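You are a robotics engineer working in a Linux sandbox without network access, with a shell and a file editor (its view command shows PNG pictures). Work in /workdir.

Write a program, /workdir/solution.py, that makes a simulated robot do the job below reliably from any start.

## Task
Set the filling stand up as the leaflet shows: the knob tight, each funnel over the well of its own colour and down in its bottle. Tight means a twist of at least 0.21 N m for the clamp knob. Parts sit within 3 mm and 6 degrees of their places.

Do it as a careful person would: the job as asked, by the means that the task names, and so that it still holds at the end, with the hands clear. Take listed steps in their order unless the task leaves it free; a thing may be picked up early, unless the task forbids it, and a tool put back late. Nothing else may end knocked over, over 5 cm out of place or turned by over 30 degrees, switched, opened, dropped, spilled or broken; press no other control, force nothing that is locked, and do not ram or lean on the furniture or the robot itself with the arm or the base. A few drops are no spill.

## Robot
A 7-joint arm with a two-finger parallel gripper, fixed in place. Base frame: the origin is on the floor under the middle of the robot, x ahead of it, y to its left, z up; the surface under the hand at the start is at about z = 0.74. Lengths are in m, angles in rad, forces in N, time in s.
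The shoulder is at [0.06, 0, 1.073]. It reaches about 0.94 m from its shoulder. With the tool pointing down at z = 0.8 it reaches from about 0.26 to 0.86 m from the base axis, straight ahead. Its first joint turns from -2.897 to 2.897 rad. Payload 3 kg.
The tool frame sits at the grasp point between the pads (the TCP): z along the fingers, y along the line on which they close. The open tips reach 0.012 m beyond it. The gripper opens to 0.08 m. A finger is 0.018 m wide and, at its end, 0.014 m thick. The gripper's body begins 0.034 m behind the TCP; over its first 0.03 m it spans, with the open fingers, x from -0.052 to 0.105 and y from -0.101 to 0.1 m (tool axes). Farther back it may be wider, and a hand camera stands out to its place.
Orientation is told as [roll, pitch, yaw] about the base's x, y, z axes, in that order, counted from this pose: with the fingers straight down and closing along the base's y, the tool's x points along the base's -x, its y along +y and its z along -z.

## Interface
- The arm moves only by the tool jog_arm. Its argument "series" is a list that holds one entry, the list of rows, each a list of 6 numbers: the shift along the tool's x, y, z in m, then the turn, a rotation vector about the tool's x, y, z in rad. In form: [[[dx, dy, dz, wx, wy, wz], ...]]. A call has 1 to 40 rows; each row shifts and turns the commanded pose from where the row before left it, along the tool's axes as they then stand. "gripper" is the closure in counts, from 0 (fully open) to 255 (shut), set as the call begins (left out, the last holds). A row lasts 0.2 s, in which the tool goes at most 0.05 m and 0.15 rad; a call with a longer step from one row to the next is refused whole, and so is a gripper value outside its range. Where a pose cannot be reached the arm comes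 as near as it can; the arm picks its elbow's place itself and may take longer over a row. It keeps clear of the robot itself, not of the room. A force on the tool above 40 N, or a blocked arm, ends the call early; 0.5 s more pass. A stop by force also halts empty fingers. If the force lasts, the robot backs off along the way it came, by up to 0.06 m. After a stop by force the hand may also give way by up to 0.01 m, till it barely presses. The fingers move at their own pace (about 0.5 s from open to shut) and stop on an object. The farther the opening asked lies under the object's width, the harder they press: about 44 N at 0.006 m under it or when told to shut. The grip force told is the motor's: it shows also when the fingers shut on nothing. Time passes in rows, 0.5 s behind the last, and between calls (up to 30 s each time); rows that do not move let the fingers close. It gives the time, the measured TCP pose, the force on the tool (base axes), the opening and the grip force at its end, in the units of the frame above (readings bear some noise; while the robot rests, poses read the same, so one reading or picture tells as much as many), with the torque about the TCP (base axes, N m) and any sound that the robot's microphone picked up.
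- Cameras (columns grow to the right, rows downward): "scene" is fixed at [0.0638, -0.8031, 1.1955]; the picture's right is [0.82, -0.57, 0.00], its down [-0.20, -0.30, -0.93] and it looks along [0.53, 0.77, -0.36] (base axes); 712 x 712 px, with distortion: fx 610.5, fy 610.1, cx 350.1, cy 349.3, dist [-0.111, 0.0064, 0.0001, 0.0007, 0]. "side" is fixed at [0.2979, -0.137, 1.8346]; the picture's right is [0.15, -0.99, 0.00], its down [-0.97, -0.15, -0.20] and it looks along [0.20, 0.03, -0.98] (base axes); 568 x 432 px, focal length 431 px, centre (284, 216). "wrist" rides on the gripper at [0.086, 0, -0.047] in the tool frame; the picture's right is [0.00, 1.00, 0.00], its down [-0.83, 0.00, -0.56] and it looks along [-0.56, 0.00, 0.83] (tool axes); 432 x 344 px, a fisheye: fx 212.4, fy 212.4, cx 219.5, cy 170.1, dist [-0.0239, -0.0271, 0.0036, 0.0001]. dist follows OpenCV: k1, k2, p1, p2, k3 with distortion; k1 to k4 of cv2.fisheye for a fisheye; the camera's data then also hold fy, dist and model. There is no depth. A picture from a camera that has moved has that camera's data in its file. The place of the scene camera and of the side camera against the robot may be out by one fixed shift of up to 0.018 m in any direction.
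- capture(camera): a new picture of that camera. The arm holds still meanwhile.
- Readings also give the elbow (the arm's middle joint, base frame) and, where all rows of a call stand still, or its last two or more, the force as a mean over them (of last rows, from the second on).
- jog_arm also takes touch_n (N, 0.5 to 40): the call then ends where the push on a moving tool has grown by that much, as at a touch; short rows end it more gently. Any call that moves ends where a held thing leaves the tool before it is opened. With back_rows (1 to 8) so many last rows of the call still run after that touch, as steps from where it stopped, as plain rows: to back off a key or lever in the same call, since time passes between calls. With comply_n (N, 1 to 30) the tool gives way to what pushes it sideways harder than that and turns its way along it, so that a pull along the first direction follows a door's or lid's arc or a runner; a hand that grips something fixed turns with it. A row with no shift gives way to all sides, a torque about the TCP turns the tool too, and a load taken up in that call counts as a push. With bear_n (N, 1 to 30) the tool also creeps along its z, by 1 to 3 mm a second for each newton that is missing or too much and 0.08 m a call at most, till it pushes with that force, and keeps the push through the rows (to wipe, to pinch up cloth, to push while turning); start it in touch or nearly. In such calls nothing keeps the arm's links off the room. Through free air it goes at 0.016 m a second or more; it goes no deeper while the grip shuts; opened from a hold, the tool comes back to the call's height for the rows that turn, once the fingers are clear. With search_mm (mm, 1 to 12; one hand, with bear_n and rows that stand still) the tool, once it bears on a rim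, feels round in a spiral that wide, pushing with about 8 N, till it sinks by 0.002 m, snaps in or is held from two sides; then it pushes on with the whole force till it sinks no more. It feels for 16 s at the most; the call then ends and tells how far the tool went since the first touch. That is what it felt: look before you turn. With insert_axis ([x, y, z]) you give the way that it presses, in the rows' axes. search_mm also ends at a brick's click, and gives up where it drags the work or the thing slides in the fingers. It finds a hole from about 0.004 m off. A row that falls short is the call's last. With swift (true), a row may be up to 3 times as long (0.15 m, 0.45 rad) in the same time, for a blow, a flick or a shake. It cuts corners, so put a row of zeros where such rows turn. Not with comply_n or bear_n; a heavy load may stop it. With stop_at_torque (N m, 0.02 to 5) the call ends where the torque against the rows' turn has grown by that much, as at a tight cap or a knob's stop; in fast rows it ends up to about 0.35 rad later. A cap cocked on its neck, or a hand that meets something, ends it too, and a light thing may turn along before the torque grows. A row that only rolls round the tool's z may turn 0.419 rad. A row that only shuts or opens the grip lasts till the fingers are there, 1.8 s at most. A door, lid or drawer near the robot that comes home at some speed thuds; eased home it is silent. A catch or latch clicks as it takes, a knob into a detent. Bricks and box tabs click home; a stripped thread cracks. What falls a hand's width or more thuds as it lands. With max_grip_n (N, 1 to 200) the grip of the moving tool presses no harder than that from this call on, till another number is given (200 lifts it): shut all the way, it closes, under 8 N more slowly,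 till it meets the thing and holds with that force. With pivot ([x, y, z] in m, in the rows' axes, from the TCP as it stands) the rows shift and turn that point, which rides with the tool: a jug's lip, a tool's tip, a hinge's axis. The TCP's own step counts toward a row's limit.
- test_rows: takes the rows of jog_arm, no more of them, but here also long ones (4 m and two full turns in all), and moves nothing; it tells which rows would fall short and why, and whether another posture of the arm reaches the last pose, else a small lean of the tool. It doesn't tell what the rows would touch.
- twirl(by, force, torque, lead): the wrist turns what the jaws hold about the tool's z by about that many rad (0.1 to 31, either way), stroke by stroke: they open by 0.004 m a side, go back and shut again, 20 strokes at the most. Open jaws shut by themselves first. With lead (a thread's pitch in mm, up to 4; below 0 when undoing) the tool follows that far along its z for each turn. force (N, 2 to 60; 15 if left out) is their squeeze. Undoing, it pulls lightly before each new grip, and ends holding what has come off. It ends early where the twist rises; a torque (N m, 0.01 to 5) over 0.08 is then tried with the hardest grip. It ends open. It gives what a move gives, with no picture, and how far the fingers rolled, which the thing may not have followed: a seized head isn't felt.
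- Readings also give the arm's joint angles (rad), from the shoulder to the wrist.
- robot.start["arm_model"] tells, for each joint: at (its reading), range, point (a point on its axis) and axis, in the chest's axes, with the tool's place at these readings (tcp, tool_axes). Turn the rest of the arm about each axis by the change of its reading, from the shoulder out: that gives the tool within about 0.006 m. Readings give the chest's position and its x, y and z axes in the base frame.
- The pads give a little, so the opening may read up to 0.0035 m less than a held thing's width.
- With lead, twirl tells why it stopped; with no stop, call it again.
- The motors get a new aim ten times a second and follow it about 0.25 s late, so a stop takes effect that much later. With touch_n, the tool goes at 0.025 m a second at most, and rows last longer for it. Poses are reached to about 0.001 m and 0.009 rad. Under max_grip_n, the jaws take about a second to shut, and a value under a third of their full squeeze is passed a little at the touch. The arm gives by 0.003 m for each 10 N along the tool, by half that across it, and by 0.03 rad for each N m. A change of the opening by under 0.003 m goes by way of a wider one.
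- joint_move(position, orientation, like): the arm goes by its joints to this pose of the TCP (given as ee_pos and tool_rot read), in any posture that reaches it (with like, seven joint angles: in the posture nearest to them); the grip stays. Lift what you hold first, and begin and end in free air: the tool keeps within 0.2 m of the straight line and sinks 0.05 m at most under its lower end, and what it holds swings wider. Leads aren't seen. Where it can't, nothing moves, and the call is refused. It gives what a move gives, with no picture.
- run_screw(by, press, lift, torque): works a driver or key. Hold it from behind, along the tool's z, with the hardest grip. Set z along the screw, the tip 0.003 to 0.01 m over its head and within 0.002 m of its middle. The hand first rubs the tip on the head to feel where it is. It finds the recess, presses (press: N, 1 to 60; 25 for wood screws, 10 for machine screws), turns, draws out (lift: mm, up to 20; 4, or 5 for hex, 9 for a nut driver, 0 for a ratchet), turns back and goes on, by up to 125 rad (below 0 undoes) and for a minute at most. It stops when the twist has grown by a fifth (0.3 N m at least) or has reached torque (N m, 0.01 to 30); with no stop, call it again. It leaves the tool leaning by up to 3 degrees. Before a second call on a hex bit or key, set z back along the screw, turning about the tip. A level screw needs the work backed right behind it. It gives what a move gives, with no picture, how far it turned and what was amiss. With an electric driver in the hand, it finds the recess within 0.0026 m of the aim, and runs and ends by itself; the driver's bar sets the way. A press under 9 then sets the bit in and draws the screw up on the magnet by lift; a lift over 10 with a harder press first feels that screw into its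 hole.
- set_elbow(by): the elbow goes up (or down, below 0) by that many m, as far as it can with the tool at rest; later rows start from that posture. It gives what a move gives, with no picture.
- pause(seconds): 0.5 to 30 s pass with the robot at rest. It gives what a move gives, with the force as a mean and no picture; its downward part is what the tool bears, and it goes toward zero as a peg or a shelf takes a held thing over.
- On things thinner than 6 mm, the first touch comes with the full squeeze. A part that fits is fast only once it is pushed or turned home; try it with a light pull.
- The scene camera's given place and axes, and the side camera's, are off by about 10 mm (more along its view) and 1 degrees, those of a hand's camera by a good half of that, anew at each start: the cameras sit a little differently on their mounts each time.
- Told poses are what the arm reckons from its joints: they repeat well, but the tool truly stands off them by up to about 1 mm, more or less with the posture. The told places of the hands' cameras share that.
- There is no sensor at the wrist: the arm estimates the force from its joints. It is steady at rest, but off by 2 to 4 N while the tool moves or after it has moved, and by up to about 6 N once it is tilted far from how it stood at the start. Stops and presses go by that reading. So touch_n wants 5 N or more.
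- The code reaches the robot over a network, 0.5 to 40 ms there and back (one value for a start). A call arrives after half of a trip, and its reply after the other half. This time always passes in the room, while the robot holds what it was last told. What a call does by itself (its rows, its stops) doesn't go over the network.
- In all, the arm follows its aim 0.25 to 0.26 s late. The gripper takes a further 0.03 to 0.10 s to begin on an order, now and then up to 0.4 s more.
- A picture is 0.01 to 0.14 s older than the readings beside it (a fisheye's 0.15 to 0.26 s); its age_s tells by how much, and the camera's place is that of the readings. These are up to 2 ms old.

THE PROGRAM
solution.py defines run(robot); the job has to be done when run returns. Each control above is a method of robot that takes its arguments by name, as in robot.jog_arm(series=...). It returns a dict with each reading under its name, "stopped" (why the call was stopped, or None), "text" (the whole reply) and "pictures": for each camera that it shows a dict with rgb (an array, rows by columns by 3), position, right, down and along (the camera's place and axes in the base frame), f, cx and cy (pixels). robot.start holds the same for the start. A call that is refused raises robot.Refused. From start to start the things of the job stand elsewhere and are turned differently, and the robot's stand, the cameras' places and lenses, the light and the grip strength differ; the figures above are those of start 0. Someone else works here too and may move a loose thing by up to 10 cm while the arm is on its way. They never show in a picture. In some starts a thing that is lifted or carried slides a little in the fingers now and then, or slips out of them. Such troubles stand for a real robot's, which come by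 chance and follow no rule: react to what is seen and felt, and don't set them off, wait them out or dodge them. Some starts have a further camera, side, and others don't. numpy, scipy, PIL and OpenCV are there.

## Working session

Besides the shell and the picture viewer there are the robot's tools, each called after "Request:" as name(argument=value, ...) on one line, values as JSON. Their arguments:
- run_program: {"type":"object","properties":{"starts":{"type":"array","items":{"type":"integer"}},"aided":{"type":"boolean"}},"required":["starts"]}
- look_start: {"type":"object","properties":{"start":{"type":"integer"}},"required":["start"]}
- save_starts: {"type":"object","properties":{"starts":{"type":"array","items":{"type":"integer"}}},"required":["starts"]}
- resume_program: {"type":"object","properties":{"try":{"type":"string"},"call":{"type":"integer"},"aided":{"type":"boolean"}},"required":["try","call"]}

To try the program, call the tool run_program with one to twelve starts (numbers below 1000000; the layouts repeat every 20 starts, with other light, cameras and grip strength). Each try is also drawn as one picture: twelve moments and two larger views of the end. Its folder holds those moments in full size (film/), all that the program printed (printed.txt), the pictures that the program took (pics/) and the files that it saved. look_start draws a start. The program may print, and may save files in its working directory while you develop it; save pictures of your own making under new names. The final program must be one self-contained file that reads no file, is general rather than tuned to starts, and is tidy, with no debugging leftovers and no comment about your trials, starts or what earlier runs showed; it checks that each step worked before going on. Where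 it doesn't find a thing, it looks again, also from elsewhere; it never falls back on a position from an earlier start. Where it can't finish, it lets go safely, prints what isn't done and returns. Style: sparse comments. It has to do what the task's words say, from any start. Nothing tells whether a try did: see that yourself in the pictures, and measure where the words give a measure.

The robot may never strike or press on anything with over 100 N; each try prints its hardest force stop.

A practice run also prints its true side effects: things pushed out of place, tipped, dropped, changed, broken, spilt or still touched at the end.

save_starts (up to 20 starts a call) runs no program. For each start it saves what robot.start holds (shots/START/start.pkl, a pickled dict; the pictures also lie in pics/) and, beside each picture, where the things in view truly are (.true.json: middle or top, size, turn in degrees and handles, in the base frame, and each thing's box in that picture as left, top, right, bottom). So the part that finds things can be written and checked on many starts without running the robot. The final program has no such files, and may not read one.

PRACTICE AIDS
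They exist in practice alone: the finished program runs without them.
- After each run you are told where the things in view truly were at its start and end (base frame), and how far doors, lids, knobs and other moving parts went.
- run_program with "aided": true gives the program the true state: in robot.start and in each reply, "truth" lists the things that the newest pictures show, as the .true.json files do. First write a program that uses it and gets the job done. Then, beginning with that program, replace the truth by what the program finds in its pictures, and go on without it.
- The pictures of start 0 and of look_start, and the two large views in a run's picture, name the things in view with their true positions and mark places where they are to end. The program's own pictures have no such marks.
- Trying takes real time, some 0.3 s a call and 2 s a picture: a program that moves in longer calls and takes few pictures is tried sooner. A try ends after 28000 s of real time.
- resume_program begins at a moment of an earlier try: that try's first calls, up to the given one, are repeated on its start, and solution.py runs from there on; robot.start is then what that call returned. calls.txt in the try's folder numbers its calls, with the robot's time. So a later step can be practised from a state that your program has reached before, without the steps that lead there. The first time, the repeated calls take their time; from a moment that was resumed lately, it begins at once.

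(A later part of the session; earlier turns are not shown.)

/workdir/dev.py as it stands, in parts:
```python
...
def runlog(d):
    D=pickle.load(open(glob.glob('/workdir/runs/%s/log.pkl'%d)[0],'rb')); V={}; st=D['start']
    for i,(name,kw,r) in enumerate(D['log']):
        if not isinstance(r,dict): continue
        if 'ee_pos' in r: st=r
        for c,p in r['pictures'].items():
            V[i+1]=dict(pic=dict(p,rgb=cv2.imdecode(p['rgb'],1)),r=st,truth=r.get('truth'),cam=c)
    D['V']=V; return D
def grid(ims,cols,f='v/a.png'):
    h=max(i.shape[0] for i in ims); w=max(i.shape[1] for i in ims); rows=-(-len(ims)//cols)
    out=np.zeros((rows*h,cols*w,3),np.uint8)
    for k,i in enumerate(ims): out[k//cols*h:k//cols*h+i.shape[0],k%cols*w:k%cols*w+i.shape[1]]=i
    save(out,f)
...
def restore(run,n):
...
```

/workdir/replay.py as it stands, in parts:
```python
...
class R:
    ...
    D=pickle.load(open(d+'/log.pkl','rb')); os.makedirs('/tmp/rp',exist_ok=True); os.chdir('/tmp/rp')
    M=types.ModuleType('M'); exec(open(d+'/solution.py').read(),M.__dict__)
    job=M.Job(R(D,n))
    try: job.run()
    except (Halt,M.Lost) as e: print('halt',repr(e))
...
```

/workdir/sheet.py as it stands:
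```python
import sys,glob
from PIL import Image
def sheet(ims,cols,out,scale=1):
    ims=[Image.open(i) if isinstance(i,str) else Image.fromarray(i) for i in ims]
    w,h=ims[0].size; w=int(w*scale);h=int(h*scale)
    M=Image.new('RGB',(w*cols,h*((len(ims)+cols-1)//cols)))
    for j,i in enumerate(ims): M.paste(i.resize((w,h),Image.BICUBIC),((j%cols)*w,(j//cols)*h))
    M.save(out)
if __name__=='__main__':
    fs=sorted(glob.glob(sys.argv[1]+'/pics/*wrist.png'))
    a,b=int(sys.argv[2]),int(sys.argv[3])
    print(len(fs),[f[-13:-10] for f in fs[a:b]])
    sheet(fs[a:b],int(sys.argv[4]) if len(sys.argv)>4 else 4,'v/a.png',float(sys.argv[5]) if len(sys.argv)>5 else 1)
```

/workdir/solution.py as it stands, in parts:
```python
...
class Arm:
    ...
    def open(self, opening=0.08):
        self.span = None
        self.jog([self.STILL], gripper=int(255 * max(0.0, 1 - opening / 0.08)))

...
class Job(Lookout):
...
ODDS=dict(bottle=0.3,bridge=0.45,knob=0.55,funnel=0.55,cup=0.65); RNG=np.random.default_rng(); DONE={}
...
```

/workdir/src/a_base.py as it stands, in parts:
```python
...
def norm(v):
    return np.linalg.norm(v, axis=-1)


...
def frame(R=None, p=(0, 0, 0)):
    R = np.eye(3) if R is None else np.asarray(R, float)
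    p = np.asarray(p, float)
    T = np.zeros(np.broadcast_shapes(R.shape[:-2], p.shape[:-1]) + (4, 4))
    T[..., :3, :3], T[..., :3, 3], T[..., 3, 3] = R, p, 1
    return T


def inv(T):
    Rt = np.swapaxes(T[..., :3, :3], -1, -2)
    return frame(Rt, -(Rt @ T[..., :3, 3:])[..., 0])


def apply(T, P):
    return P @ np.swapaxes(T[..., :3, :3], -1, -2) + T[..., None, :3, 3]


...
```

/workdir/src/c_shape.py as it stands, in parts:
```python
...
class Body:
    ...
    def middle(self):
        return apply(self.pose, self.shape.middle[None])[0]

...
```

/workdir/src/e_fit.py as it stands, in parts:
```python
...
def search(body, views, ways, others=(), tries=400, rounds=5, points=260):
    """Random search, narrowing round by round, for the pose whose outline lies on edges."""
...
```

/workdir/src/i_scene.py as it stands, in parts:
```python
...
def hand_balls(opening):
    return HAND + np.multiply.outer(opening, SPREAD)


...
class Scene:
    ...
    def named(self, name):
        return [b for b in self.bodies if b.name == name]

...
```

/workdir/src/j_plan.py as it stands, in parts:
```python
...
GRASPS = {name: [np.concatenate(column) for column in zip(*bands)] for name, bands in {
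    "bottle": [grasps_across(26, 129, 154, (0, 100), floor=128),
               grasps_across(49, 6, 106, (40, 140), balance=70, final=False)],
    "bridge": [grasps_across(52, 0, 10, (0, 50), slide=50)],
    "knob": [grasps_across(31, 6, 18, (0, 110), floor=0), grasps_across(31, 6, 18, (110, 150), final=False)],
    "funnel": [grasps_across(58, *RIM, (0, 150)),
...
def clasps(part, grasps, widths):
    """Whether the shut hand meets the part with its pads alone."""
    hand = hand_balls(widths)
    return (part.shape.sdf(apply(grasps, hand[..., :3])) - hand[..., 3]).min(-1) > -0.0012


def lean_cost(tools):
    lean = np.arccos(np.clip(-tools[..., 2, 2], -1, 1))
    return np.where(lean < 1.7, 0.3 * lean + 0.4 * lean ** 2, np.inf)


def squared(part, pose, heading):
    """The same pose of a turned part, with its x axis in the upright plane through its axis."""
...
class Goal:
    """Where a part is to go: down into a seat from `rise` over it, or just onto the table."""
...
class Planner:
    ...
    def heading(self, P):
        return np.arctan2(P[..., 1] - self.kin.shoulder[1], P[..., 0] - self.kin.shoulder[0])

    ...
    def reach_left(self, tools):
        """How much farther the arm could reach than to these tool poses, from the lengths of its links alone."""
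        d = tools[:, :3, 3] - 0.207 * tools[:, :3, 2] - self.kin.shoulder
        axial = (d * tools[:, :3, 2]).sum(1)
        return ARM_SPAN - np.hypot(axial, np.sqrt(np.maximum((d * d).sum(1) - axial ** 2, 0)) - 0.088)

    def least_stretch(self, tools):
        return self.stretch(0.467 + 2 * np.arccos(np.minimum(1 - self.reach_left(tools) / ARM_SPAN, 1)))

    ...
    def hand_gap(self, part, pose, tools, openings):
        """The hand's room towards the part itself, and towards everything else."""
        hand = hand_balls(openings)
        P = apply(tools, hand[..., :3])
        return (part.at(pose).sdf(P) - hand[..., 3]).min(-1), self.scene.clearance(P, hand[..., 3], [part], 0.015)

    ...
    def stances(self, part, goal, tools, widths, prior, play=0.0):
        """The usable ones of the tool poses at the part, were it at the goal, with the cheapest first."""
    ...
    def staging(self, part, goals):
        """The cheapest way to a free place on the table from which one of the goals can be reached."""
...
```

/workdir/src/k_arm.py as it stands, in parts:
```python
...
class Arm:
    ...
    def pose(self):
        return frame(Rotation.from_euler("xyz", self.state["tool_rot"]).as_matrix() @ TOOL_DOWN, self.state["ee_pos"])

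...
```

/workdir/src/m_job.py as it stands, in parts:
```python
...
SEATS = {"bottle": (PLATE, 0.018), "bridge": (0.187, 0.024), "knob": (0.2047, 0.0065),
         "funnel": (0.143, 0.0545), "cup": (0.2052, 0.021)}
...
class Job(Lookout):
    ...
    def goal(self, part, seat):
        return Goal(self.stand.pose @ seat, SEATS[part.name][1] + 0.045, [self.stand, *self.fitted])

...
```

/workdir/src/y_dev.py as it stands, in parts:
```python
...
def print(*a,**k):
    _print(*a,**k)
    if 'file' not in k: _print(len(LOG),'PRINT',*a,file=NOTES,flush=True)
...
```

```bash
cd /workdir && ls runs/035_start305 runs/035_start305/film | head -40; for r in 314 318 311 303 302; do echo == $r; grep -nE "DROP|TRUTH|Trying|Going|Stopped|confirm|find again|plan" runs/035_start$r/notes.txt | cut -c1-200 | tail -9; done; cat ends.py
```

```text
runs/035_start305:
calls.txt
film
film.png
log.pkl
notes.txt
pics
printed.txt
solution.py

runs/035_start305/film:
00_0s.png
01_23s.png
02_48s.png
03_96s.png
04_125s.png
05_159s.png
06_188s.png
07_234s.png
08_289s.png
09_360s.png
10_447s.png
11_528s.png
== 314
89:308 plan 0.0132 0.0515 0 [0.0, 0.0, 16.4]
96:329 DROP knob [8.17, 8.79, 0.79]
98:333 PRINT Trying again: the part has slipped
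100:345 confirm knob 0.14 err[-2.8, 1.4, -61.6] t16.7/0; (11.5mm 16.7deg)
105:362 find again knob 0.22
106:409 find again knob inf knob 0.67 err[1.6, -1.4, -2.1] t1.6/0;
107:420 confirm knob 0.70 err[0.2, -1.5, -0.3] t0.0/0; (2.1mm 1.6deg)
108:420 TRUTH knob [0.86, 0.371, 0.749] t0
112:432 PRINT Stopped: the knob can't be grasped. Not done: knob, funnel, cup
== 318
67:217 TRUTH knob [0.611, -0.237, 0.757] t0
68:217 plan 0.5136 0.0515 7.597 [-0.03, 0.61, 16.81]
75:237 DROP knob [23.66, 25.79, -17.77]
77:241 PRINT Trying again: the part has slipped
79:255 confirm knob 0.30 err[-157.7, 50.8, 5.0] t13.2/180; (48.9mm 13.2deg)
82:271 find again knob 0.22 knob 0.79 err[0.1, -0.2, -0.7] t176.8/180;
84:286 confirm knob 0.63 err[-0.3, -0.3, -0.8] t177.7/180; (0.4mm 3.5deg)
85:286 TRUTH knob [0.736, 0.03, 0.749] t180
89:299 PRINT Stopped: the knob can't be grasped. Not done: knob, funnel, cup
== 311
187:614 confirm funnel 0.75 err[-0.5, -0.1, -1.4] t67.5/67; (0.7mm 0.4deg)
188:614 TRUTH funnel [0.722, -0.568, 0.76] t67 funnel [0.529, -0.077, 0.923] t0
189:614 plan 2.471 None 37.9 [-6.6, -3.08, 64.82]
194:628 PRINT Trying again: the part has slipped
195:640 confirm funnel 0.08 err[-32.2, 20.9, -1.5] t59.2/75; (46.8mm 12.4deg)
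199:653 find again funnel 0.22 funnel 0.58 err[1.0, 0.8, -2.6] t75.8/75;
200:663 confirm funnel 0.70 err[0.8, 0.4, -1.5] t74.2/75; (0.5mm 1.6deg)
201:663 TRUTH funnel [0.796, -0.556, 0.763] t75 funnel [0.529, -0.077, 0.923] t0
202:663 PRINT Stopped: the funnel can't be grasped. Not done: funnel, cup
== 303
116:441 TRUTH bottle [0.259, 0.599, 0.83] t0 bottle [0.398, 0.555, 0.792] t96
119:452 confirm bottle 0.05 err[26.8, 22.8, 1.4] t0.2/0; (35.5mm 0.2deg)
122:465 find again bottle 0.22 bottle 0.29 err[10.6, -17.5, -25.4] t95.1/96;
124:477 confirm bottle 0.08 err[-30.9, -1.2, -23.9] t92.7/96; (55.3mm 8.4deg)
125:522 find again bottle inf
126:563 find again bottle inf bottle 0.35 err[-25.7, 58.1, -25.4] t91.1/96;
129:578 confirm bottle 0.09 err[-23.4, 57.1, -26.9] t87.7/96; (9.7mm 5.8deg)
130:578 TRUTH bottle [0.259, 0.599, 0.83] t0 bottle [0.398, 0.555, 0.792] t96
131:578 PRINT Stopped: the bottle wasn't found. Not done: bottle, bridge, knob, funnel, cup
== 302
32:227 TRUTH bottle [0.317, 0.978, 0.764] t90 bottle [0.45, 0.774, 0.825] t0
33:227 plan 0.5417 0.063 25.88 [0.02, 0.03, 150.46]
49:278 confirm bottle 0.16 err[-1.4, 0.3, 0.7] t0.0/0; (2.2mm 0.0deg)
50:278 TRUTH bottle [0.317, 0.978, 0.764] t90 bottle [0.497, 0.531, 0.83] t0
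54:292 find again bottle 0.22 bottle 0.55 err[0.9, -1.9, 0.8] t88.8/90;
55:338 find again bottle inf bottle 0.42 err[-0.7, -4.6, 3.9] t89.7/90;
56:378 find again bottle inf bottle 0.49 err[-0.6, -3.7, 3.0] t89.5/90;
57:378 TRUTH bottle [0.317, 0.978, 0.764] t90 bottle [0.497, 0.531, 0.83] t0
58:378 PRINT Stopped: the bottle wasn't found. Not done: bottle, bridge, knob, funnel, cup
import sys,glob,cv2,numpy as np
runs=sorted(glob.glob('runs/%s_start*'%sys.argv[1])); tiles=[]
for r in runs:
    f=sorted(glob.glob(r+'/film/*.png'))[-1]; im=cv2.imread(f)
    hsv=cv2.cvtColor(im,cv2.COLOR_BGR2HSV)
    g=(hsv[...,0]>40)&(hsv[...,0]<80)&(hsv[...,1]>120)&(hsv[...,2]>40)
    o=(hsv[...,0]>3)&(hsv[...,0]<14)&(hsv[...,1]>190)&(hsv[...,2]>120)
    m=cv2.morphologyEx(g.astype(np.uint8),cv2.MORPH_OPEN,np.ones((5,5)))
    ys,xs=np.nonzero(m); cx,cy=(int(np.median(xs)),int((ys.min()+ys.max())/2)) if len(xs) else (356,356)
    h=int(0.17*im.shape[0]); x0=np.clip(cx-h,0,im.shape[1]-2*h); y0=np.clip(cy-h,0,im.shape[0]-2*h)
    t=cv2.resize(im[y0:y0+2*h,x0:x0+2*h],(380,380),interpolation=cv2.INTER_CUBIC)
    cv2.putText(t,r.split('start')[-1],(5,22),0,0.7,(0,255,255),2); tiles.append(t)
while len(tiles)%4: tiles.append(np.zeros_like(tiles[0]))
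cv2.imwrite('v/ends.png',np.vstack([np.hstack(tiles[i:i+4]) for i in range(0,len(tiles),4)])); print(im.shape)
```

```bash
cd /workdir && export OMP_NUM_THREADS=1 OPENBLAS_NUM_THREADS=1 && cat > t85.py <<'E'
from dev import *
ims=[]
for run,ks in (('305',[352,355,358]),('310',[408,411,414]),('314',[414,417,420]),('318',[280,283,286]),('303',[446,449,452])):
    D=runlog('035_start'+run); V=D['V']; K=sorted(V)
    sel=[k for k in K if k<=ks[-1]][-3:]
    for k in sel:
        im=V[k]['pic']['rgb'].copy(); cv2.putText(im,run+' '+str(k),(5,20),0,0.7,(255,255,0),2); ims.append(im)
grid(ims,3)
E
python3 t85.py
```

```text
(no output)
```

View /workdir/v/a.png

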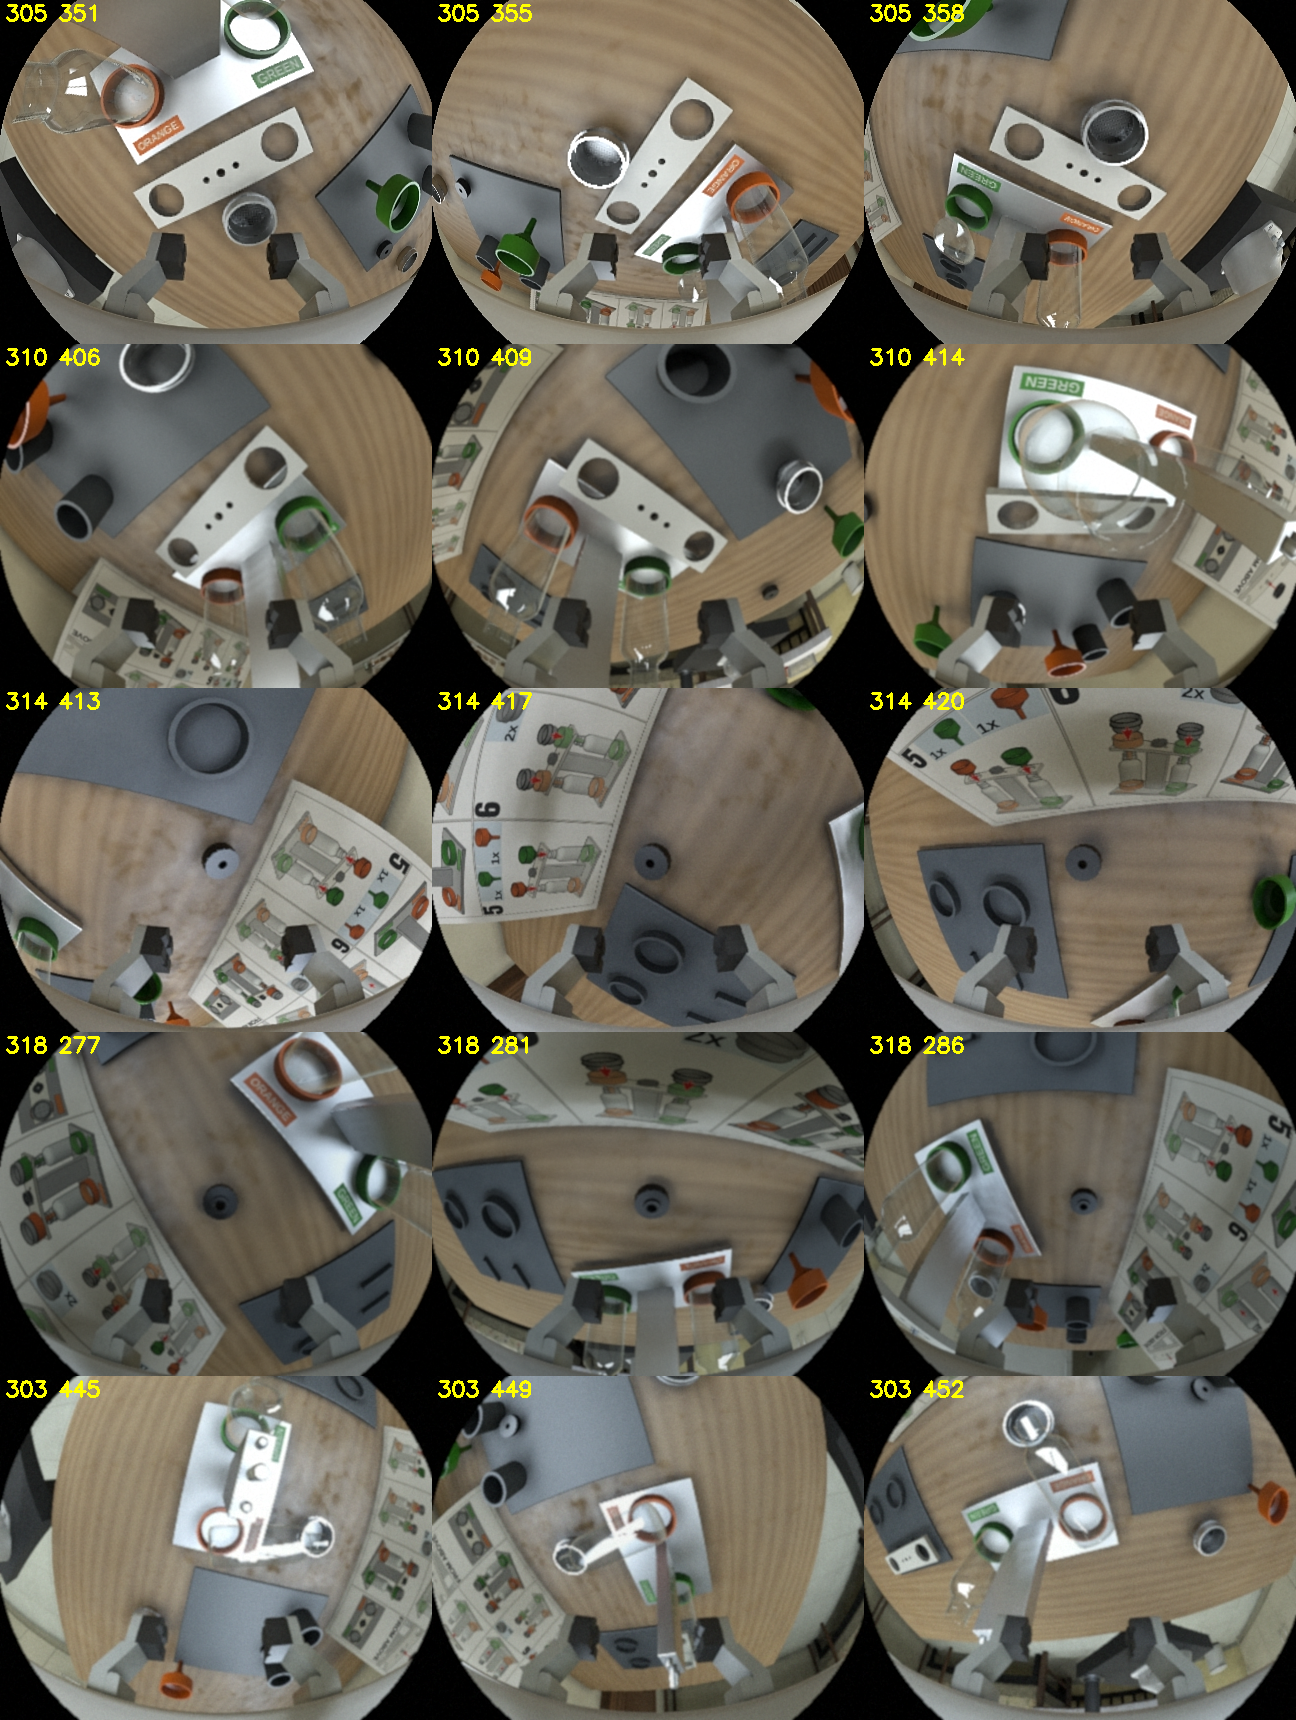

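```bash
cd /workdir && export OMP_NUM_THREADS=1 OPENBLAS_NUM_THREADS=1 && sed -n 80,140p dev.py; (time python3 replay.py 035_start305 358) 2>&1 | tail -4 & (time python3 replay.py 035_start318 286) 2>&1 | tail -4; wait
```

```text
    for it in range(iters):
        sp=max(0.9,3-0.5*it); nm=10 if intr else 6
        N=nm+sum(len(c[2]) for c in cases); H=np.eye(N)*0.5; g=np.zeros(N); o=nm; rs=[]
        for c in cases:
            b,views,ways=c
            for v in views:
                W,D=v.outline(b)
                if len(W)<5: continue
                uv,n=v.across(W,D); off,st=v.nearest_edge(uv,n,sp,b.shape.clear); J=np.zeros((len(W),N))
                for j in range(6):
                    d=np.eye(6)[j]*(0.001 if j<3 else 0.005)*0.01
                    v.remount(M@frame(rot(d[3:]),d[:3])); J[:,j]=((v.project(W)-uv)*n).sum(-1)/0.01
                v.remount(M)
                if intr:
                    e=uv-v.c; J[:,6]=(e*n).sum(-1)*0.005; J[:,7:9]=n; J[:,9]=(e*n).sum(-1)*(norm(e)/212)**2*0.005
                flow=ways[:,None,:3]+np.cross(ways[:,None,3:],W-b.middle)
                J[:,o:o+len(ways)]=((v.project(W+0.01*flow)-uv)*n).sum(-1).T/0.01
                w=st/(1+(off/(0.7*sp))**2)**2; H+=J.T@(w[:,None]*J); g+=J.T@(w*off); rs.append(np.abs(off[st>0.7]))
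            o+=len(ways)
        x=np.linalg.solve(H,g)*1.3; o=nm
        M=M@frame(rot(x[3:6]*0.005),x[:3]*0.001)
        for v in allv:
            v.remount(M)
            if intr: v.f=v.f*(1+0.005*x[6]); v.c=v.c+x[7:9]; v.k[0]+=0.005*x[9]
        for c in cases:
            c[0]=c[0].at(nudge(c[0].pose,c[0].middle,x[o:o+len(c[2])]@c[2])); o+=len(c[2])
    print('mount',M[:3,3]*1000,rotvec(M[:3,:3]),'res',np.median(np.concatenate(rs)),(v.f,v.c,v.k) if intr else '')
    return M
def runlog(d):
    D=pickle.load(open(glob.glob('/workdir/runs/%s/log.pkl'%d)[0],'rb')); V={}; st=D['start']
    for i,(name,kw,r) in enumerate(D['log']):
        if not isinstance(r,dict): continue
        if 'ee_pos' in r: st=r
        for c,p in r['pictures'].items():
            V[i+1]=dict(pic=dict(p,rgb=cv2.imdecode(p['rgb'],1)),r=st,truth=r.get('truth'),cam=c)
    D['V']=V; return D
def grid(ims,cols,f='v/a.png'):
    h=max(i.shape[0] for i in ims); w=max(i.shape[1] for i in ims); rows=-(-len(ims)//cols)
    out=np.zeros((rows*h,cols*w,3),np.uint8)
    for k,i in enumerate(ims): out[k//cols*h:k//cols*h+i.shape[0],k%cols*w:k%cols*w+i.shape[1]]=i
    save(out,f)
def note(*a): pass
def tbody(t):
    """true body from a truth entry (upright or nearly so)"""
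    n=t['name'].split()[-1]; sh=KINDS[n].shape
    R=rot_z(np.radians(t['yaw']))
    mid=0.1055*UP if n=='stand' else sh.middle
    return Body(n,sh,frame(R,np.array(t['centre'])-R@mid))
def runmount(d,D):
    f=glob.glob('/workdir/runs/%s'%d)[0]+'/mount.npy'
    if 'mount' in D: return D['mount']
    if os.path.exists(f): return np.load(f)
    ks=[k for k in sorted(D['V']) if D['V'][k]['cam']=='wrist'][:17]
    vs=pics([D['V'][k] for k in ks],np.eye(4)); M,_=calibrate(vs[:14])
    for v in vs: v.remount(M)
    st=tbody([t for t in D['V'][ks[-1]]['truth'] if 'stand' in t['name']][0])
    M=trim(M,[(on_table(st),vs)]); np.save(f,M); return M
def heldcases(runs,name):
    out=[]
    for d in runs:
        D=runlog(d); V=D['V']

real	0m28.591s
user	0m27.897s
sys	0m0.295s

real	0m37.955s
user	0m37.354s
sys	0m0.455s
```

```bash
cd /workdir && cat src/k_arm.py; sed -n 1,144p src/a_base.py
```

```text
class Mishap(Exception):
    """A step went wrong in a way that another try may mend."""


class Refusal(Mishap):
    """The robot wouldn't run a call."""


class Setback(Exception):
    """An earlier step has come undone."""


class Lost(Exception):
    """The job can't be finished."""


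class Arm:
    STILL = [0.0] * 6

    def __init__(self, robot):
        self.robot, self.state, self.kin, self.mount = robot, robot.start, Kinematics(robot.start), np.eye(4)
        self.told_camera = inv(self.pose) @ View(robot.start["pictures"]["wrist"]).told
        self.span = None

    @property
    def pose(self):
        return frame(Rotation.from_euler("xyz", self.state["tool_rot"]).as_matrix() @ TOOL_DOWN, self.state["ee_pos"])

    @property
    def q(self):
        return np.array(self.state["joint angles"])

    @property
    def opening(self):
        return self.state["gripper_width"]

    def do(self, control, **args):
        """Runs one control and tells why it was stopped, if it was; watches over the grip meanwhile."""
        try:
            self.state = getattr(self.robot, control)(**args)
        except self.robot.Refused as why:
            raise Refusal(f"{control} was refused: {why}") from why
        stopped = self.state["stopped"]
        if self.span and (self.opening < self.span - 0.0045 or "left the tool" in str(stopped)):
            self.span = None
            self.do("pause", seconds=1)
            self.span = self.opening
            raise Mishap("the part has slipped")
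        return stopped

    def jog(self, rows, **args):
        return self.do("jog_arm", series=[rows], **args)

    def slide(self, *goals, step=0.02, **args):
        """Goes straight from goal to goal; true if it got to the last unhindered."""
        poses = [self.pose]
        for goal in goals:
            far, turn = gap(poses[-1], goal)
            poses += list(blend(poses[-1], goal, np.linspace(0, 1, int(max(far / step, turn / 0.08)) + 2)[1:]))
        steps = inv(np.array(poses[:-1])) @ poses[1:]
        rows = np.c_[steps[:, :3, 3], rotvec(steps[:, :3, :3])].tolist()
        return not any(self.jog(rows[i:i + 40], **args) for i in range(0, len(rows), 40))

    def swing(self, goal):
        """Goes by the joints, in legs short enough to stay on the straight way between the postures."""
        start = self.q
        legs = int(np.max(np.abs(goal - start) / [0.7, 0.6, 0.7, 0.7, 1.0, 1.0, 2.0])) + 1
        for q in np.linspace(start, goal, legs + 1)[1:]:
            T = self.kin.fk(q)
            angles = Rotation.from_matrix(T[:3, :3] @ TOOL_DOWN).as_euler("xyz")
            try:
                self.do("joint_move", position=T[:3, 3].tolist(), orientation=angles.tolist(), like=q.tolist())
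            except Refusal:
                self.slide(*self.kin.fk(np.linspace(self.q, q, 6)[1:]))
            if self.state["stopped"]:
                raise Mishap(f"a move was stopped ({self.state['stopped']})")

    def open(self, opening=0.08):
        self.span = None
        self.jog([self.STILL], gripper=int(255 * max(0.0, 1 - opening / 0.08)))

    def shut(self, force):
        """Closes gently till the pads touch, and only then squeezes."""
        before = np.inf
        while self.opening < before - 0.001:
            before = self.opening
            self.jog([self.STILL], gripper=255, max_grip_n=6)
        self.jog([self.STILL], gripper=255, max_grip_n=force)
        self.span = self.opening

    def hand(self):
        return Body("hand", hand_shape(self.opening), self.pose)

    def look(self):
        self.do("pause", seconds=0.5)
        return Picture(self.robot.capture(camera="wrist")["pictures"]["wrist"], self.mount, self.hand())
"""Sets the filling stand up: bottles, bridge, knob, funnels and strainer cups, in the leaflet's order.

Things are found by fitting the outlines of their models to the wrist camera's pictures. Each part is
set in by touch and then looked at again before the next one is fetched.
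"""
import contextlib
import copy

import cv2
import numpy as np
from scipy import ndimage
from scipy.spatial.transform import Rotation

UP = np.array([0.0, 0.0, 1.0])
TOOL_DOWN = np.diag([-1.0, 1.0, -1.0])
TABLE_LEVEL = 0.74


def norm(v):
    return np.linalg.norm(v, axis=-1)


def unit(v):
    v = np.asarray(v, float)
    return v / np.maximum(norm(v), 1e-12)[..., None]


def rot(vec):
    return Rotation.from_rotvec(vec).as_matrix()


def rotvec(R):
    return Rotation.from_matrix(R).as_rotvec()


def rot_y(a):
    return rot(np.multiply.outer(a, [0, 1, 0]))


def rot_z(a):
    return rot(np.multiply.outer(a, UP))


def wrap(a, period=2 * np.pi):
    return (a + period / 2) % period - period / 2


def frame(R=None, p=(0, 0, 0)):
    R = np.eye(3) if R is None else np.asarray(R, float)
    p = np.asarray(p, float)
    T = np.zeros(np.broadcast_shapes(R.shape[:-2], p.shape[:-1]) + (4, 4))
    T[..., :3, :3], T[..., :3, 3], T[..., 3, 3] = R, p, 1
    return T


def inv(T):
    Rt = np.swapaxes(T[..., :3, :3], -1, -2)
    return frame(Rt, -(Rt @ T[..., :3, 3:])[..., 0])


def apply(T, P):
    return P @ np.swapaxes(T[..., :3, :3], -1, -2) + T[..., None, :3, 3]


def shifted(T, d):
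    T = T.copy()
    T[..., :3, 3] += d
    return T


def turn_between(a, b):
    axis = np.cross(a, b)
    if norm(axis) < 1e-9:
        return np.eye(3)
    return rot(unit(axis) * np.arctan2(norm(axis), np.dot(a, b)))


def blend(A, B, s):
    s = np.asarray(s, float)
    w = rotvec(A[:3, :3].T @ B[:3, :3])
    return frame(A[:3, :3] @ rot(np.multiply.outer(s, w)), A[:3, 3] + np.multiply.outer(s, B[:3, 3] - A[:3, 3]))


def gap(A, B):
    return norm(A[:3, 3] - B[:3, 3]), norm(rotvec(A[:3, :3].T @ B[:3, :3]))


class Kinematics:
    def __init__(self, start):
        m = start["arm_model"]
        chest = frame(np.array(start["chest axes"]).T, start["chest position"])
        self.q0 = np.array(m["at"])
        self.lo, self.hi = np.array(m["range"]).T
        self.point = apply(chest, np.array(m["point"]))
        self.axis = unit(np.array(m["axis"]) @ chest[:3, :3].T)
        self.tool = chest @ frame(rot(rotvec(np.array(m["tool_axes"]).T)), m["tcp"])
        self.skew = np.array([np.cross(a, np.eye(3)).T for a in self.axis])
        self.shoulder = self.point[0]

    def chain(self, q):
        d = np.asarray(q) - self.q0
        T, out = np.eye(4), []
        for i, K in enumerate(self.skew):
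            s, c = np.sin(d[..., i, None, None]), np.cos(d[..., i, None, None])
            R = np.eye(3) + s * K + (1 - c) * (K @ K)
            T = T @ frame(R, self.point[i] - R @ self.point[i])
            out.append(T)
        return out

    def fk(self, q):
        return self.chain(q)[-1] @ self.tool

    def jacobian(self, q):
        chain = self.chain(q)
        T = chain[-1] @ self.tool
        cols = []
        for C, p, a in zip(chain, self.point, self.axis):
            w = C[..., :3, :3] @ a
            arm = T[..., :3, 3] - C[..., :3, :3] @ p - C[..., :3, 3]
            cols.append(np.concatenate([np.cross(w, arm), 0.25 * w], -1))
        return T, np.stack(cols, -1)

    def ik(self, T, q, margin=0.05, steps=40):
        q = np.array(np.broadcast_to(q, (len(T), 7)))
        lo, hi = self.lo + margin, self.hi - margin
        live, ok = np.arange(len(T)), np.zeros(len(T), bool)
        for _ in range(steps):
            now, J = self.jacobian(q[live])
            w = rotvec(T[live, :3, :3] @ np.swapaxes(now[:, :3, :3], 1, 2))
            e = np.concatenate([T[live, :3, 3] - now[:, :3, 3], 0.25 * w], 1)
            done = norm(e) < 3e-4
            ok[live[done]] = True
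            live, J, e = live[~done], J[~done], e[~done]
            if not len(live):
                break
            damp = (1e-4 + 0.05 * norm(e) ** 2)[:, None, None] * np.eye(6)
            for _ in range(2):
                Jt = np.swapaxes(J, 1, 2)
                dq = (Jt @ np.linalg.solve(J @ Jt + damp, e[..., None]))[..., 0]
                stuck = ((q[live] <= lo) & (dq < 0)) | ((q[live] >= hi) & (dq > 0))
                J = J * ~stuck[:, None]
            dq /= np.maximum(1, np.abs(dq).max(1) / 0.5)[:, None]
            q[live] = np.clip(q[live] + dq, lo, hi)
        return q, ok
```

```bash
cd /workdir && export OMP_NUM_THREADS=1 OPENBLAS_NUM_THREADS=1 && (python3 replay.py 035_start310 414; python3 replay.py 035_start311 663;  python3 replay.py 035_start302 292) 2>&1 | tail -4 & cd /workdir; export OMP_NUM_THREADS=1 OPENBLAS_NUM_THREADS=1; (python3 replay.py 035_start314 420; python3 replay.py 035_start303 441; python3 replay.py 035_start306 164) 2>&1 | tail -4; wait; sed -n '/^def restore/,$p' dev.py; ls runs/*/state_*.pkl; grep -l "restore(" t*.py e*.py
```

```text
  File "/workdir/replay.py", line 11, in call
    assert nm==name,(s.i,nm,name)
           ^^^^^^^^
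AssertionError: (89, 'jog_arm', 'pause')
Trying again: the part has slipped
Taking the other bottle first: the bottle wasn't found
Trying again: the bottle seems to have moved
halt Halt()
def restore(run,n):
    S=pickle.load(open('/workdir/runs/%s/state_%s.pkl'%(run,n),'rb'))
    job=Job(_R0(S['start'])); job.arm.mount=S['mount']; job.arm.state=S['state']
    T,hi=S['table']; table=Body('table',Shape(Block((2*hi[0],2*hi[1],0.04),(0,0,-0.02),step=0.008)),T)
    job.scene=Scene(table,job.arm.kin.shoulder); job.planner=Planner(job.arm.kin,job.scene)
    for name,pose,score,tint_,fitted in S['bodies']:
        b=Body(name,KINDS[name].shape if name in KINDS else dict(leaflet=LEAFLET,prop=PROP)[name],pose,score,tint_)
        job.scene.bodies.append(b)
        if fitted: job.fitted.append(b)
    job.stand=job.scene.named('stand')[0]
    if S['held'] is not None: job.held=job.scene.bodies[S['held']]; job.grip=S['grip']
    return job
def axis_frame(axis, p): return frame(turn_between(UP, unit(axis)), p)
runs/022_start30/state_65.pkl
runs/022_start33/state_65.pkl
runs/022_start34/state_63.pkl
runs/022_start35/state_65.pkl
runs/022_start36/state_65.pkl
runs/022_start37/state_64.pkl
runs/022_start44/state_66.pkl
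runs/022_start48/state_66.pkl
runs/023_start38/state_64.pkl
runs/023_start39/state_103.pkl
runs/023_start39/state_511.pkl
runs/023_start40/state_66.pkl
runs/023_start41/state_65.pkl
runs/023_start42/state_64.pkl
runs/023_start43/state_66.pkl
runs/023_start45/state_66.pkl
runs/023_start46/state_63.pkl
runs/023_start47/state_66.pkl
runs/023_start49/state_65.pkl
runs/023_start49/state_83.pkl
runs/023_start51/state_64.pkl
runs/023_start52/state_419.pkl
runs/023_start52/state_63.pkl
runs/024_start55/state_604.pkl
runs/024_start59/state_400.pkl
runs/025_start71/state_236.pkl
runs/025_start71/state_649.pkl
runs/026_start82/state_644.pkl
runs/027_start100/state_224.pkl
runs/027_start101/state_349.pkl
runs/027_start101/state_828.pkl
runs/027_start119/state_305.pkl
runs/028_start139/state_380.pkl
runs/029_start199/state_565.pkl
runs/030_start123/state_217.pkl
runs/030_start152/state_549.pkl
runs/035_start302/state_292.pkl
t46.py
t47.py
t49.py
t50.py
t51.py
t52.py
t54.py
t55.py
t56.py
t57.py
t58.py
t60.py
t61.py
t62.py
t63.py
t64.py
t65.py
t66.py
t67.py
t68.py
t69.py
t70.py
t72.py
t73.py
t74.py
t75.py
t77.py
t78.py
```

```bash
cd /workdir && export OMP_NUM_THREADS=1 OPENBLAS_NUM_THREADS=1 && python3 - <<'E'
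s=open('replay.py').read()
s=s.replace("""    M=types.ModuleType('M'); exec(open(d+'/solution.py').read(),M.__dict__)
    job=M.Job(R(D,n))
""","""    M=types.ModuleType('M'); src=open(d+'/solution.py').read(); robot=R(D,n)
    if 'ODDS=' in src:
        M.DROPS={int(l.split()[0]) for l in open(d+'/notes.txt') if ' DROP ' in l}; M.ROBOT=robot
        src=src.replace("RNG.random()<ODDS[part.name]*0.5**DONE.get(id(part),0)","ROBOT.i+1 in DROPS")
    exec(src,M.__dict__)
    job=M.Job(robot)
""")
open('replay.py','w').write(s)
E
(for a in "310 414" "311 663" "305 358"; do set -- $a; python3 replay.py 035_start$1 $2 2>&1 | tail -1; done) & (for a in "314 420" "303 441" "318 286" "306 164"; do set -- $a; python3 replay.py 035_start$1 $2 2>&1 | tail -1; done); wait; ls runs/035*/state*; cat t78.py
```

```text
halt Halt()
halt Lost("the bridge can't be grasped")
halt Halt()
halt Lost("the funnel can't be grasped")
halt Halt()
halt Lost("the bridge can't be grasped")
halt Halt()
runs/035_start302/state_292.pkl
runs/035_start303/state_441.pkl
runs/035_start305/state_358.pkl
runs/035_start306/state_164.pkl
runs/035_start310/state_414.pkl
runs/035_start311/state_663.pkl
runs/035_start314/state_420.pkl
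runs/035_start318/state_286.pkl
from dev import *
import re
# bottle scores in views of the stand, from logged runs: (run, call of state, picture numbers)
for run,n,ks in (('030_start152',549,(553,558,563)),('030_start152',549,(566,569,573,579)),('030_start152',549,(506,510,514))):
    job=restore(run,n); D=runlog(run); V=D['V']; job.held=None
    views=[v.fresh() for v in pics([V[k] for k in ks],job.arm.mount)]
    for b in [b for b in job.fitted if b.shape.clear]:
        o=job.others(b,0.12); print(run,ks,round(refine(b,views,leeway(b,0.001,0),o,(1.5,1.0,0.8)).score,2),round(shown(b,views,o),2))
job=restore('030_start152',549)
for name,h,lean in (('funnel',67,0),('funnel',77.8,45),('cup',33.6,0),('knob',16.5,0),('knob',23,15),('bridge',5,0),('bottle',150,0)):
    part=job.scene.named(name)[0]; job.held=part; row=[]
    w=dict(funnel=0.0555,cup=0.053,knob=0.030,bridge=0.051,bottle=0.0245)[name]
    tool=frame(rot_y(np.radians(lean))@TOOL_DOWN,(0.5,0,1+h/1000))
    job.arm.state=dict(job.arm.state,ee_pos=tool[:3,3],tool_rot=Rotation.from_matrix(tool[:3,:3]@TOOL_DOWN).as_euler('xyz'),gripper_width=w)
    for s in range(0,22,2):
        part.pose=frame(None,(0.5,0,1-s/1000)); row.append(int(job.secure()))
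    print(name,h,lean,row)
```

```bash
cd /workdir && export OMP_NUM_THREADS=1 OPENBLAS_NUM_THREADS=1 && cat > t86.py <<'E'
from dev import *
for run,n,name in (('035_start305',358,'bridge'),('035_start310',414,'bridge'),('035_start314',420,'knob'),('035_start318',286,'knob'),('035_start311',663,'funnel')):
    job=restore(run,n); P=job.planner
    part=[b for b in job.scene.named(name) if b not in job.fitted][0]; pose=part.pose
    print('==',run,name,part.middle,'tilt',np.degrees(np.arccos(pose[2,2])),'far',norm(part.middle[:2]-job.arm.kin.shoulder[:2]),'in stand',apply(inv(job.stand.pose),part.middle[None]))
    grasps,widths,flaws,finals=GRASPS[name]
    tools=squared(part,pose,P.heading(pose[:3,3]))@grasps
    k=np.flatnonzero(np.isfinite(lean_cost(tools))); print('lean',len(k))
    k=k[apply(tools[k],hand_balls(0.03)[::7,:3])[...,2].min(1)>=job.scene.level+0.002]; print('table',len(k))
    k2=k[np.isfinite(P.least_stretch(tools[k]))]; print('reach',len(k2),'best reach left',P.reach_left(tools[k]).max())
    k=k[clasps(part,grasps[k],widths[k])]; k2=np.intersect1d(k,k2); print('clasps',len(k),len(k2))
    a,b=P.hand_gap(part,pose,tools[k],widths[k]+0.009); room=np.minimum(a,b); print('room best',room.max(),(room>0.0015).sum(), 'with reach', room[np.isin(k,k2)].max() if len(k2) else None,(room[np.isin(k,k2)]>0.0015).sum())
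    ok=k[(room>0.0015)&np.isin(k,k2)]
    if len(ok):
        print('leans',np.percentile(np.degrees(np.arccos(-tools[ok,2,2])),[0,50,100]),'finals',finals[ok].sum())
        st=P.stances(part,Goal(pose),tools[ok],widths[ok],flaws[ok]); print('stances',len(st),[round(s.cost,2) for s in st[:5]])
    t=time.time(); print(P.staging(part,[job.goal(part,frame(None,(0,0,SEATS[name][0])))])[0],time.time()-t)
E
python3 t86.py
```

```text
== 035_start305 bridge [ 0.4809 -0.1111  0.7449] tilt 0.2010083531165101 far 0.43530085425881365 in stand [[-0.0315 -0.1118  0.0048]]
lean 4554
table 820
reach 820 best reach left 0.4449021902071607
clasps 493 493
room best -5.377800664266817e-05 0 with reach -5.377800664266817e-05 0
inf 2.4644713401794434
== 035_start310 bridge [0.5998 0.3814 0.7528] tilt 18.85806082330957 far 0.6609910712944921 in stand [[0.0167 0.0752 0.0122]]
lean 4554
table 1227
reach 1057 best reach left 0.24536660349436362
clasps 843 769
room best -0.010100000000670533 0 with reach -0.010100000000670533 0
inf 2.7425029277801514
== 035_start314 knob [0.8602 0.3695 0.7487] tilt 1.7075472925031877e-06 far 0.8813756156828204 in stand [[0.1367 0.2235 0.0087]]
lean 4226
table 3081
reach 289 best reach left 0.015973715134831257
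clasps 3081 289
room best 0.004099999999333333 492 with reach 0.004099999999299999 63
leans [30.0278 45.     61.5908] finals 63
stances 0 []
inf 2.7776761054992676
== 035_start318 knob [0.7357 0.0297 0.7482] tilt 177.73497391586014 far 0.6764885446877915 in stand [[-0.0288 -0.1448  0.0082]]
lean 4655
table 637
reach 445 best reach left 0.20140774022473795
clasps 637 445
room best 0.0012070973116952918 0 with reach 0.0012070973116952918 0
inf 2.657170295715332
== 035_start311 funnel [ 0.7968 -0.5556  0.7615] tilt 74.24240434669397 far 0.9227717708797172 in stand [[-0.2729  0.4279  0.0217]]
lean 13011
table 3727
reach 11 best reach left 0.00414481840204417
clasps 3208 11
room best 0.004699999999876926 770 with reach -0.018700000000814287 0
inf 3.7129199504852295
```

```bash
cd /workdir && python3 - <<'E'
import glob,re,numpy as np
tr=[];fa=[]
for f in sorted(glob.glob('runs/0[23]*/notes.txt')):
    for l in open(f):
        m=re.search(r'confirm bottle ([\d.-]+) err\[([^\]]*)\] t([\d.]+)/(\d+); \(([\d.]+)mm',l)
        if m:
            e=np.linalg.norm(eval(m[2])); (tr if e<7 else fa).append((float(m[1]),float(m[3]),float(m[5]),round(e),f[5:17]))
print(len(tr),len(fa)); print('true low',sorted(tr)[:15]); print('false high',sorted(fa)[::-1][:15])
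al=[]
for f in sorted(glob.glob('runs/0[23]*/notes.txt')):
    L=open(f).read().split('\n')
    for i,l in enumerate(L):
        m=re.search(r'confirm bottle ([\d.-]+) at\[([^\]]*)\] t([\d.]+); \(([\d.]+)mm',l)
        if m: al.append((float(m[1]),m[2],float(m[3]),float(m[4]),f[5:17],l.split()[0]))
print(len(al),np.histogram([a[0] for a in al],np.arange(0,0.5,0.02)))
for a in sorted(al):
    if a[0]<0.2 and not a[1].split()[-1].startswith(('0.83','0.829')): print(a)
E
```

```text
71 12
true low [(0.06, 0.1, 3.3, 3, '035_start300'), (0.06, 0.3, 5.0, 6, '035_start305'), (0.13, 0.0, 2.0, 2, '035_start300'), (0.16, 0.0, 2.2, 2, '035_start302'), (0.17, 0.0, 1.6, 2, '035_start309'), (0.17, 0.0, 3.0, 2, '035_start306'), (0.18, 0.0, 1.5, 2, '035_start300'), (0.18, 0.0, 2.2, 1, '035_start306'), (0.19, 0.0, 2.3, 2, '035_start309'), (0.2, 0.0, 14.6, 3, '035_start309'), (0.24, 0.0, 1.6, 2, '035_start306'), (0.24, 0.0, 3.7, 2, '035_start311'), (0.24, 0.0, 3.9, 2, '035_start303'), (0.24, 0.0, 4.0, 3, '035_start310'), (0.24, 0.0, 4.3, 3, '035_start319')]
false high [(0.1, 0.0, 28.3, 81, '035_start319'), (0.09, 87.7, 9.7, 67, '035_start303'), (0.08, 92.7, 55.3, 39, '035_start303'), (0.08, 0.2, 26.6, 66, '035_start303'), (0.07, 0.8, 45.3, 74, '035_start314'), (0.07, 0.2, 21.6, 79, '035_start304'), (0.06, 1.1, 34.9, 34, '035_start302'), (0.06, 1.1, 24.4, 87, '035_start300'), (0.06, 0.1, 31.7, 32, '035_start310'), (0.05, 0.7, 43.1, 72, '035_start303'), (0.05, 0.2, 35.5, 35, '035_start303'), (0.05, 0.2, 4.8, 89, '035_start319')]
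523 (array([ 0,  0,  0,  2,  2,  1,  1,  3,  8, 36, 36, 39, 51, 50, 50, 39, 32,
       36, 30, 31, 20, 18, 10, 15]), array([0.  , 0.02, 0.04, 0.06, 0.08, 0.1 , 0.12, 0.14, 0.16, 0.18, 0.2 ,
       0.22, 0.24, 0.26, 0.28, 0.3 , 0.32, 0.34, 0.36, 0.38, 0.4 , 0.42,
       0.44, 0.46, 0.48]))
(0.06, '0.608, 0.274, 0.818', 0.9, 55.6, '031_start137', '99')
(0.07, '0.382, 0.855, 0.816', 0.4, 16.9, '026_start82/', '182')
(0.08, '0.634, 0.521, 0.815', 0.1, 6.2, '034_start162', '156')
(0.09, '0.435, 0.501, 0.824', 0.4, 47.2, '031_start137', '187')
(0.1, '0.636, -0.086, 0.818', 1.9, 48.3, '031_start136', '101')
(0.12, '0.469, 0.476, 0.813', 0.0, 28.6, '022_start48/', '111')
(0.14, '0.478, 0.43, 0.786', 89.4, 124.1, '027_start101', '111')
(0.17, '0.477, 0.341, 0.828', 0.0, 2.5, '030_start127', '154')
(0.17, '0.549, 0.01, 0.826', 0.0, 7.0, '025_start73/', '186')
(0.17, '0.723, -0.074, 0.821', 0.0, 2.9, '028_start118', '155')
(0.18, '0.696, 0.421, 0.817', 0.0, 1.1, '023_start39/', '245')
(0.19, '0.721, -0.076, 0.817', 0.0, 2.5, '028_start118', '128')
(0.19, '0.811, 0.359, 0.817', 0.0, 2.1, '034_start174', '161')
```

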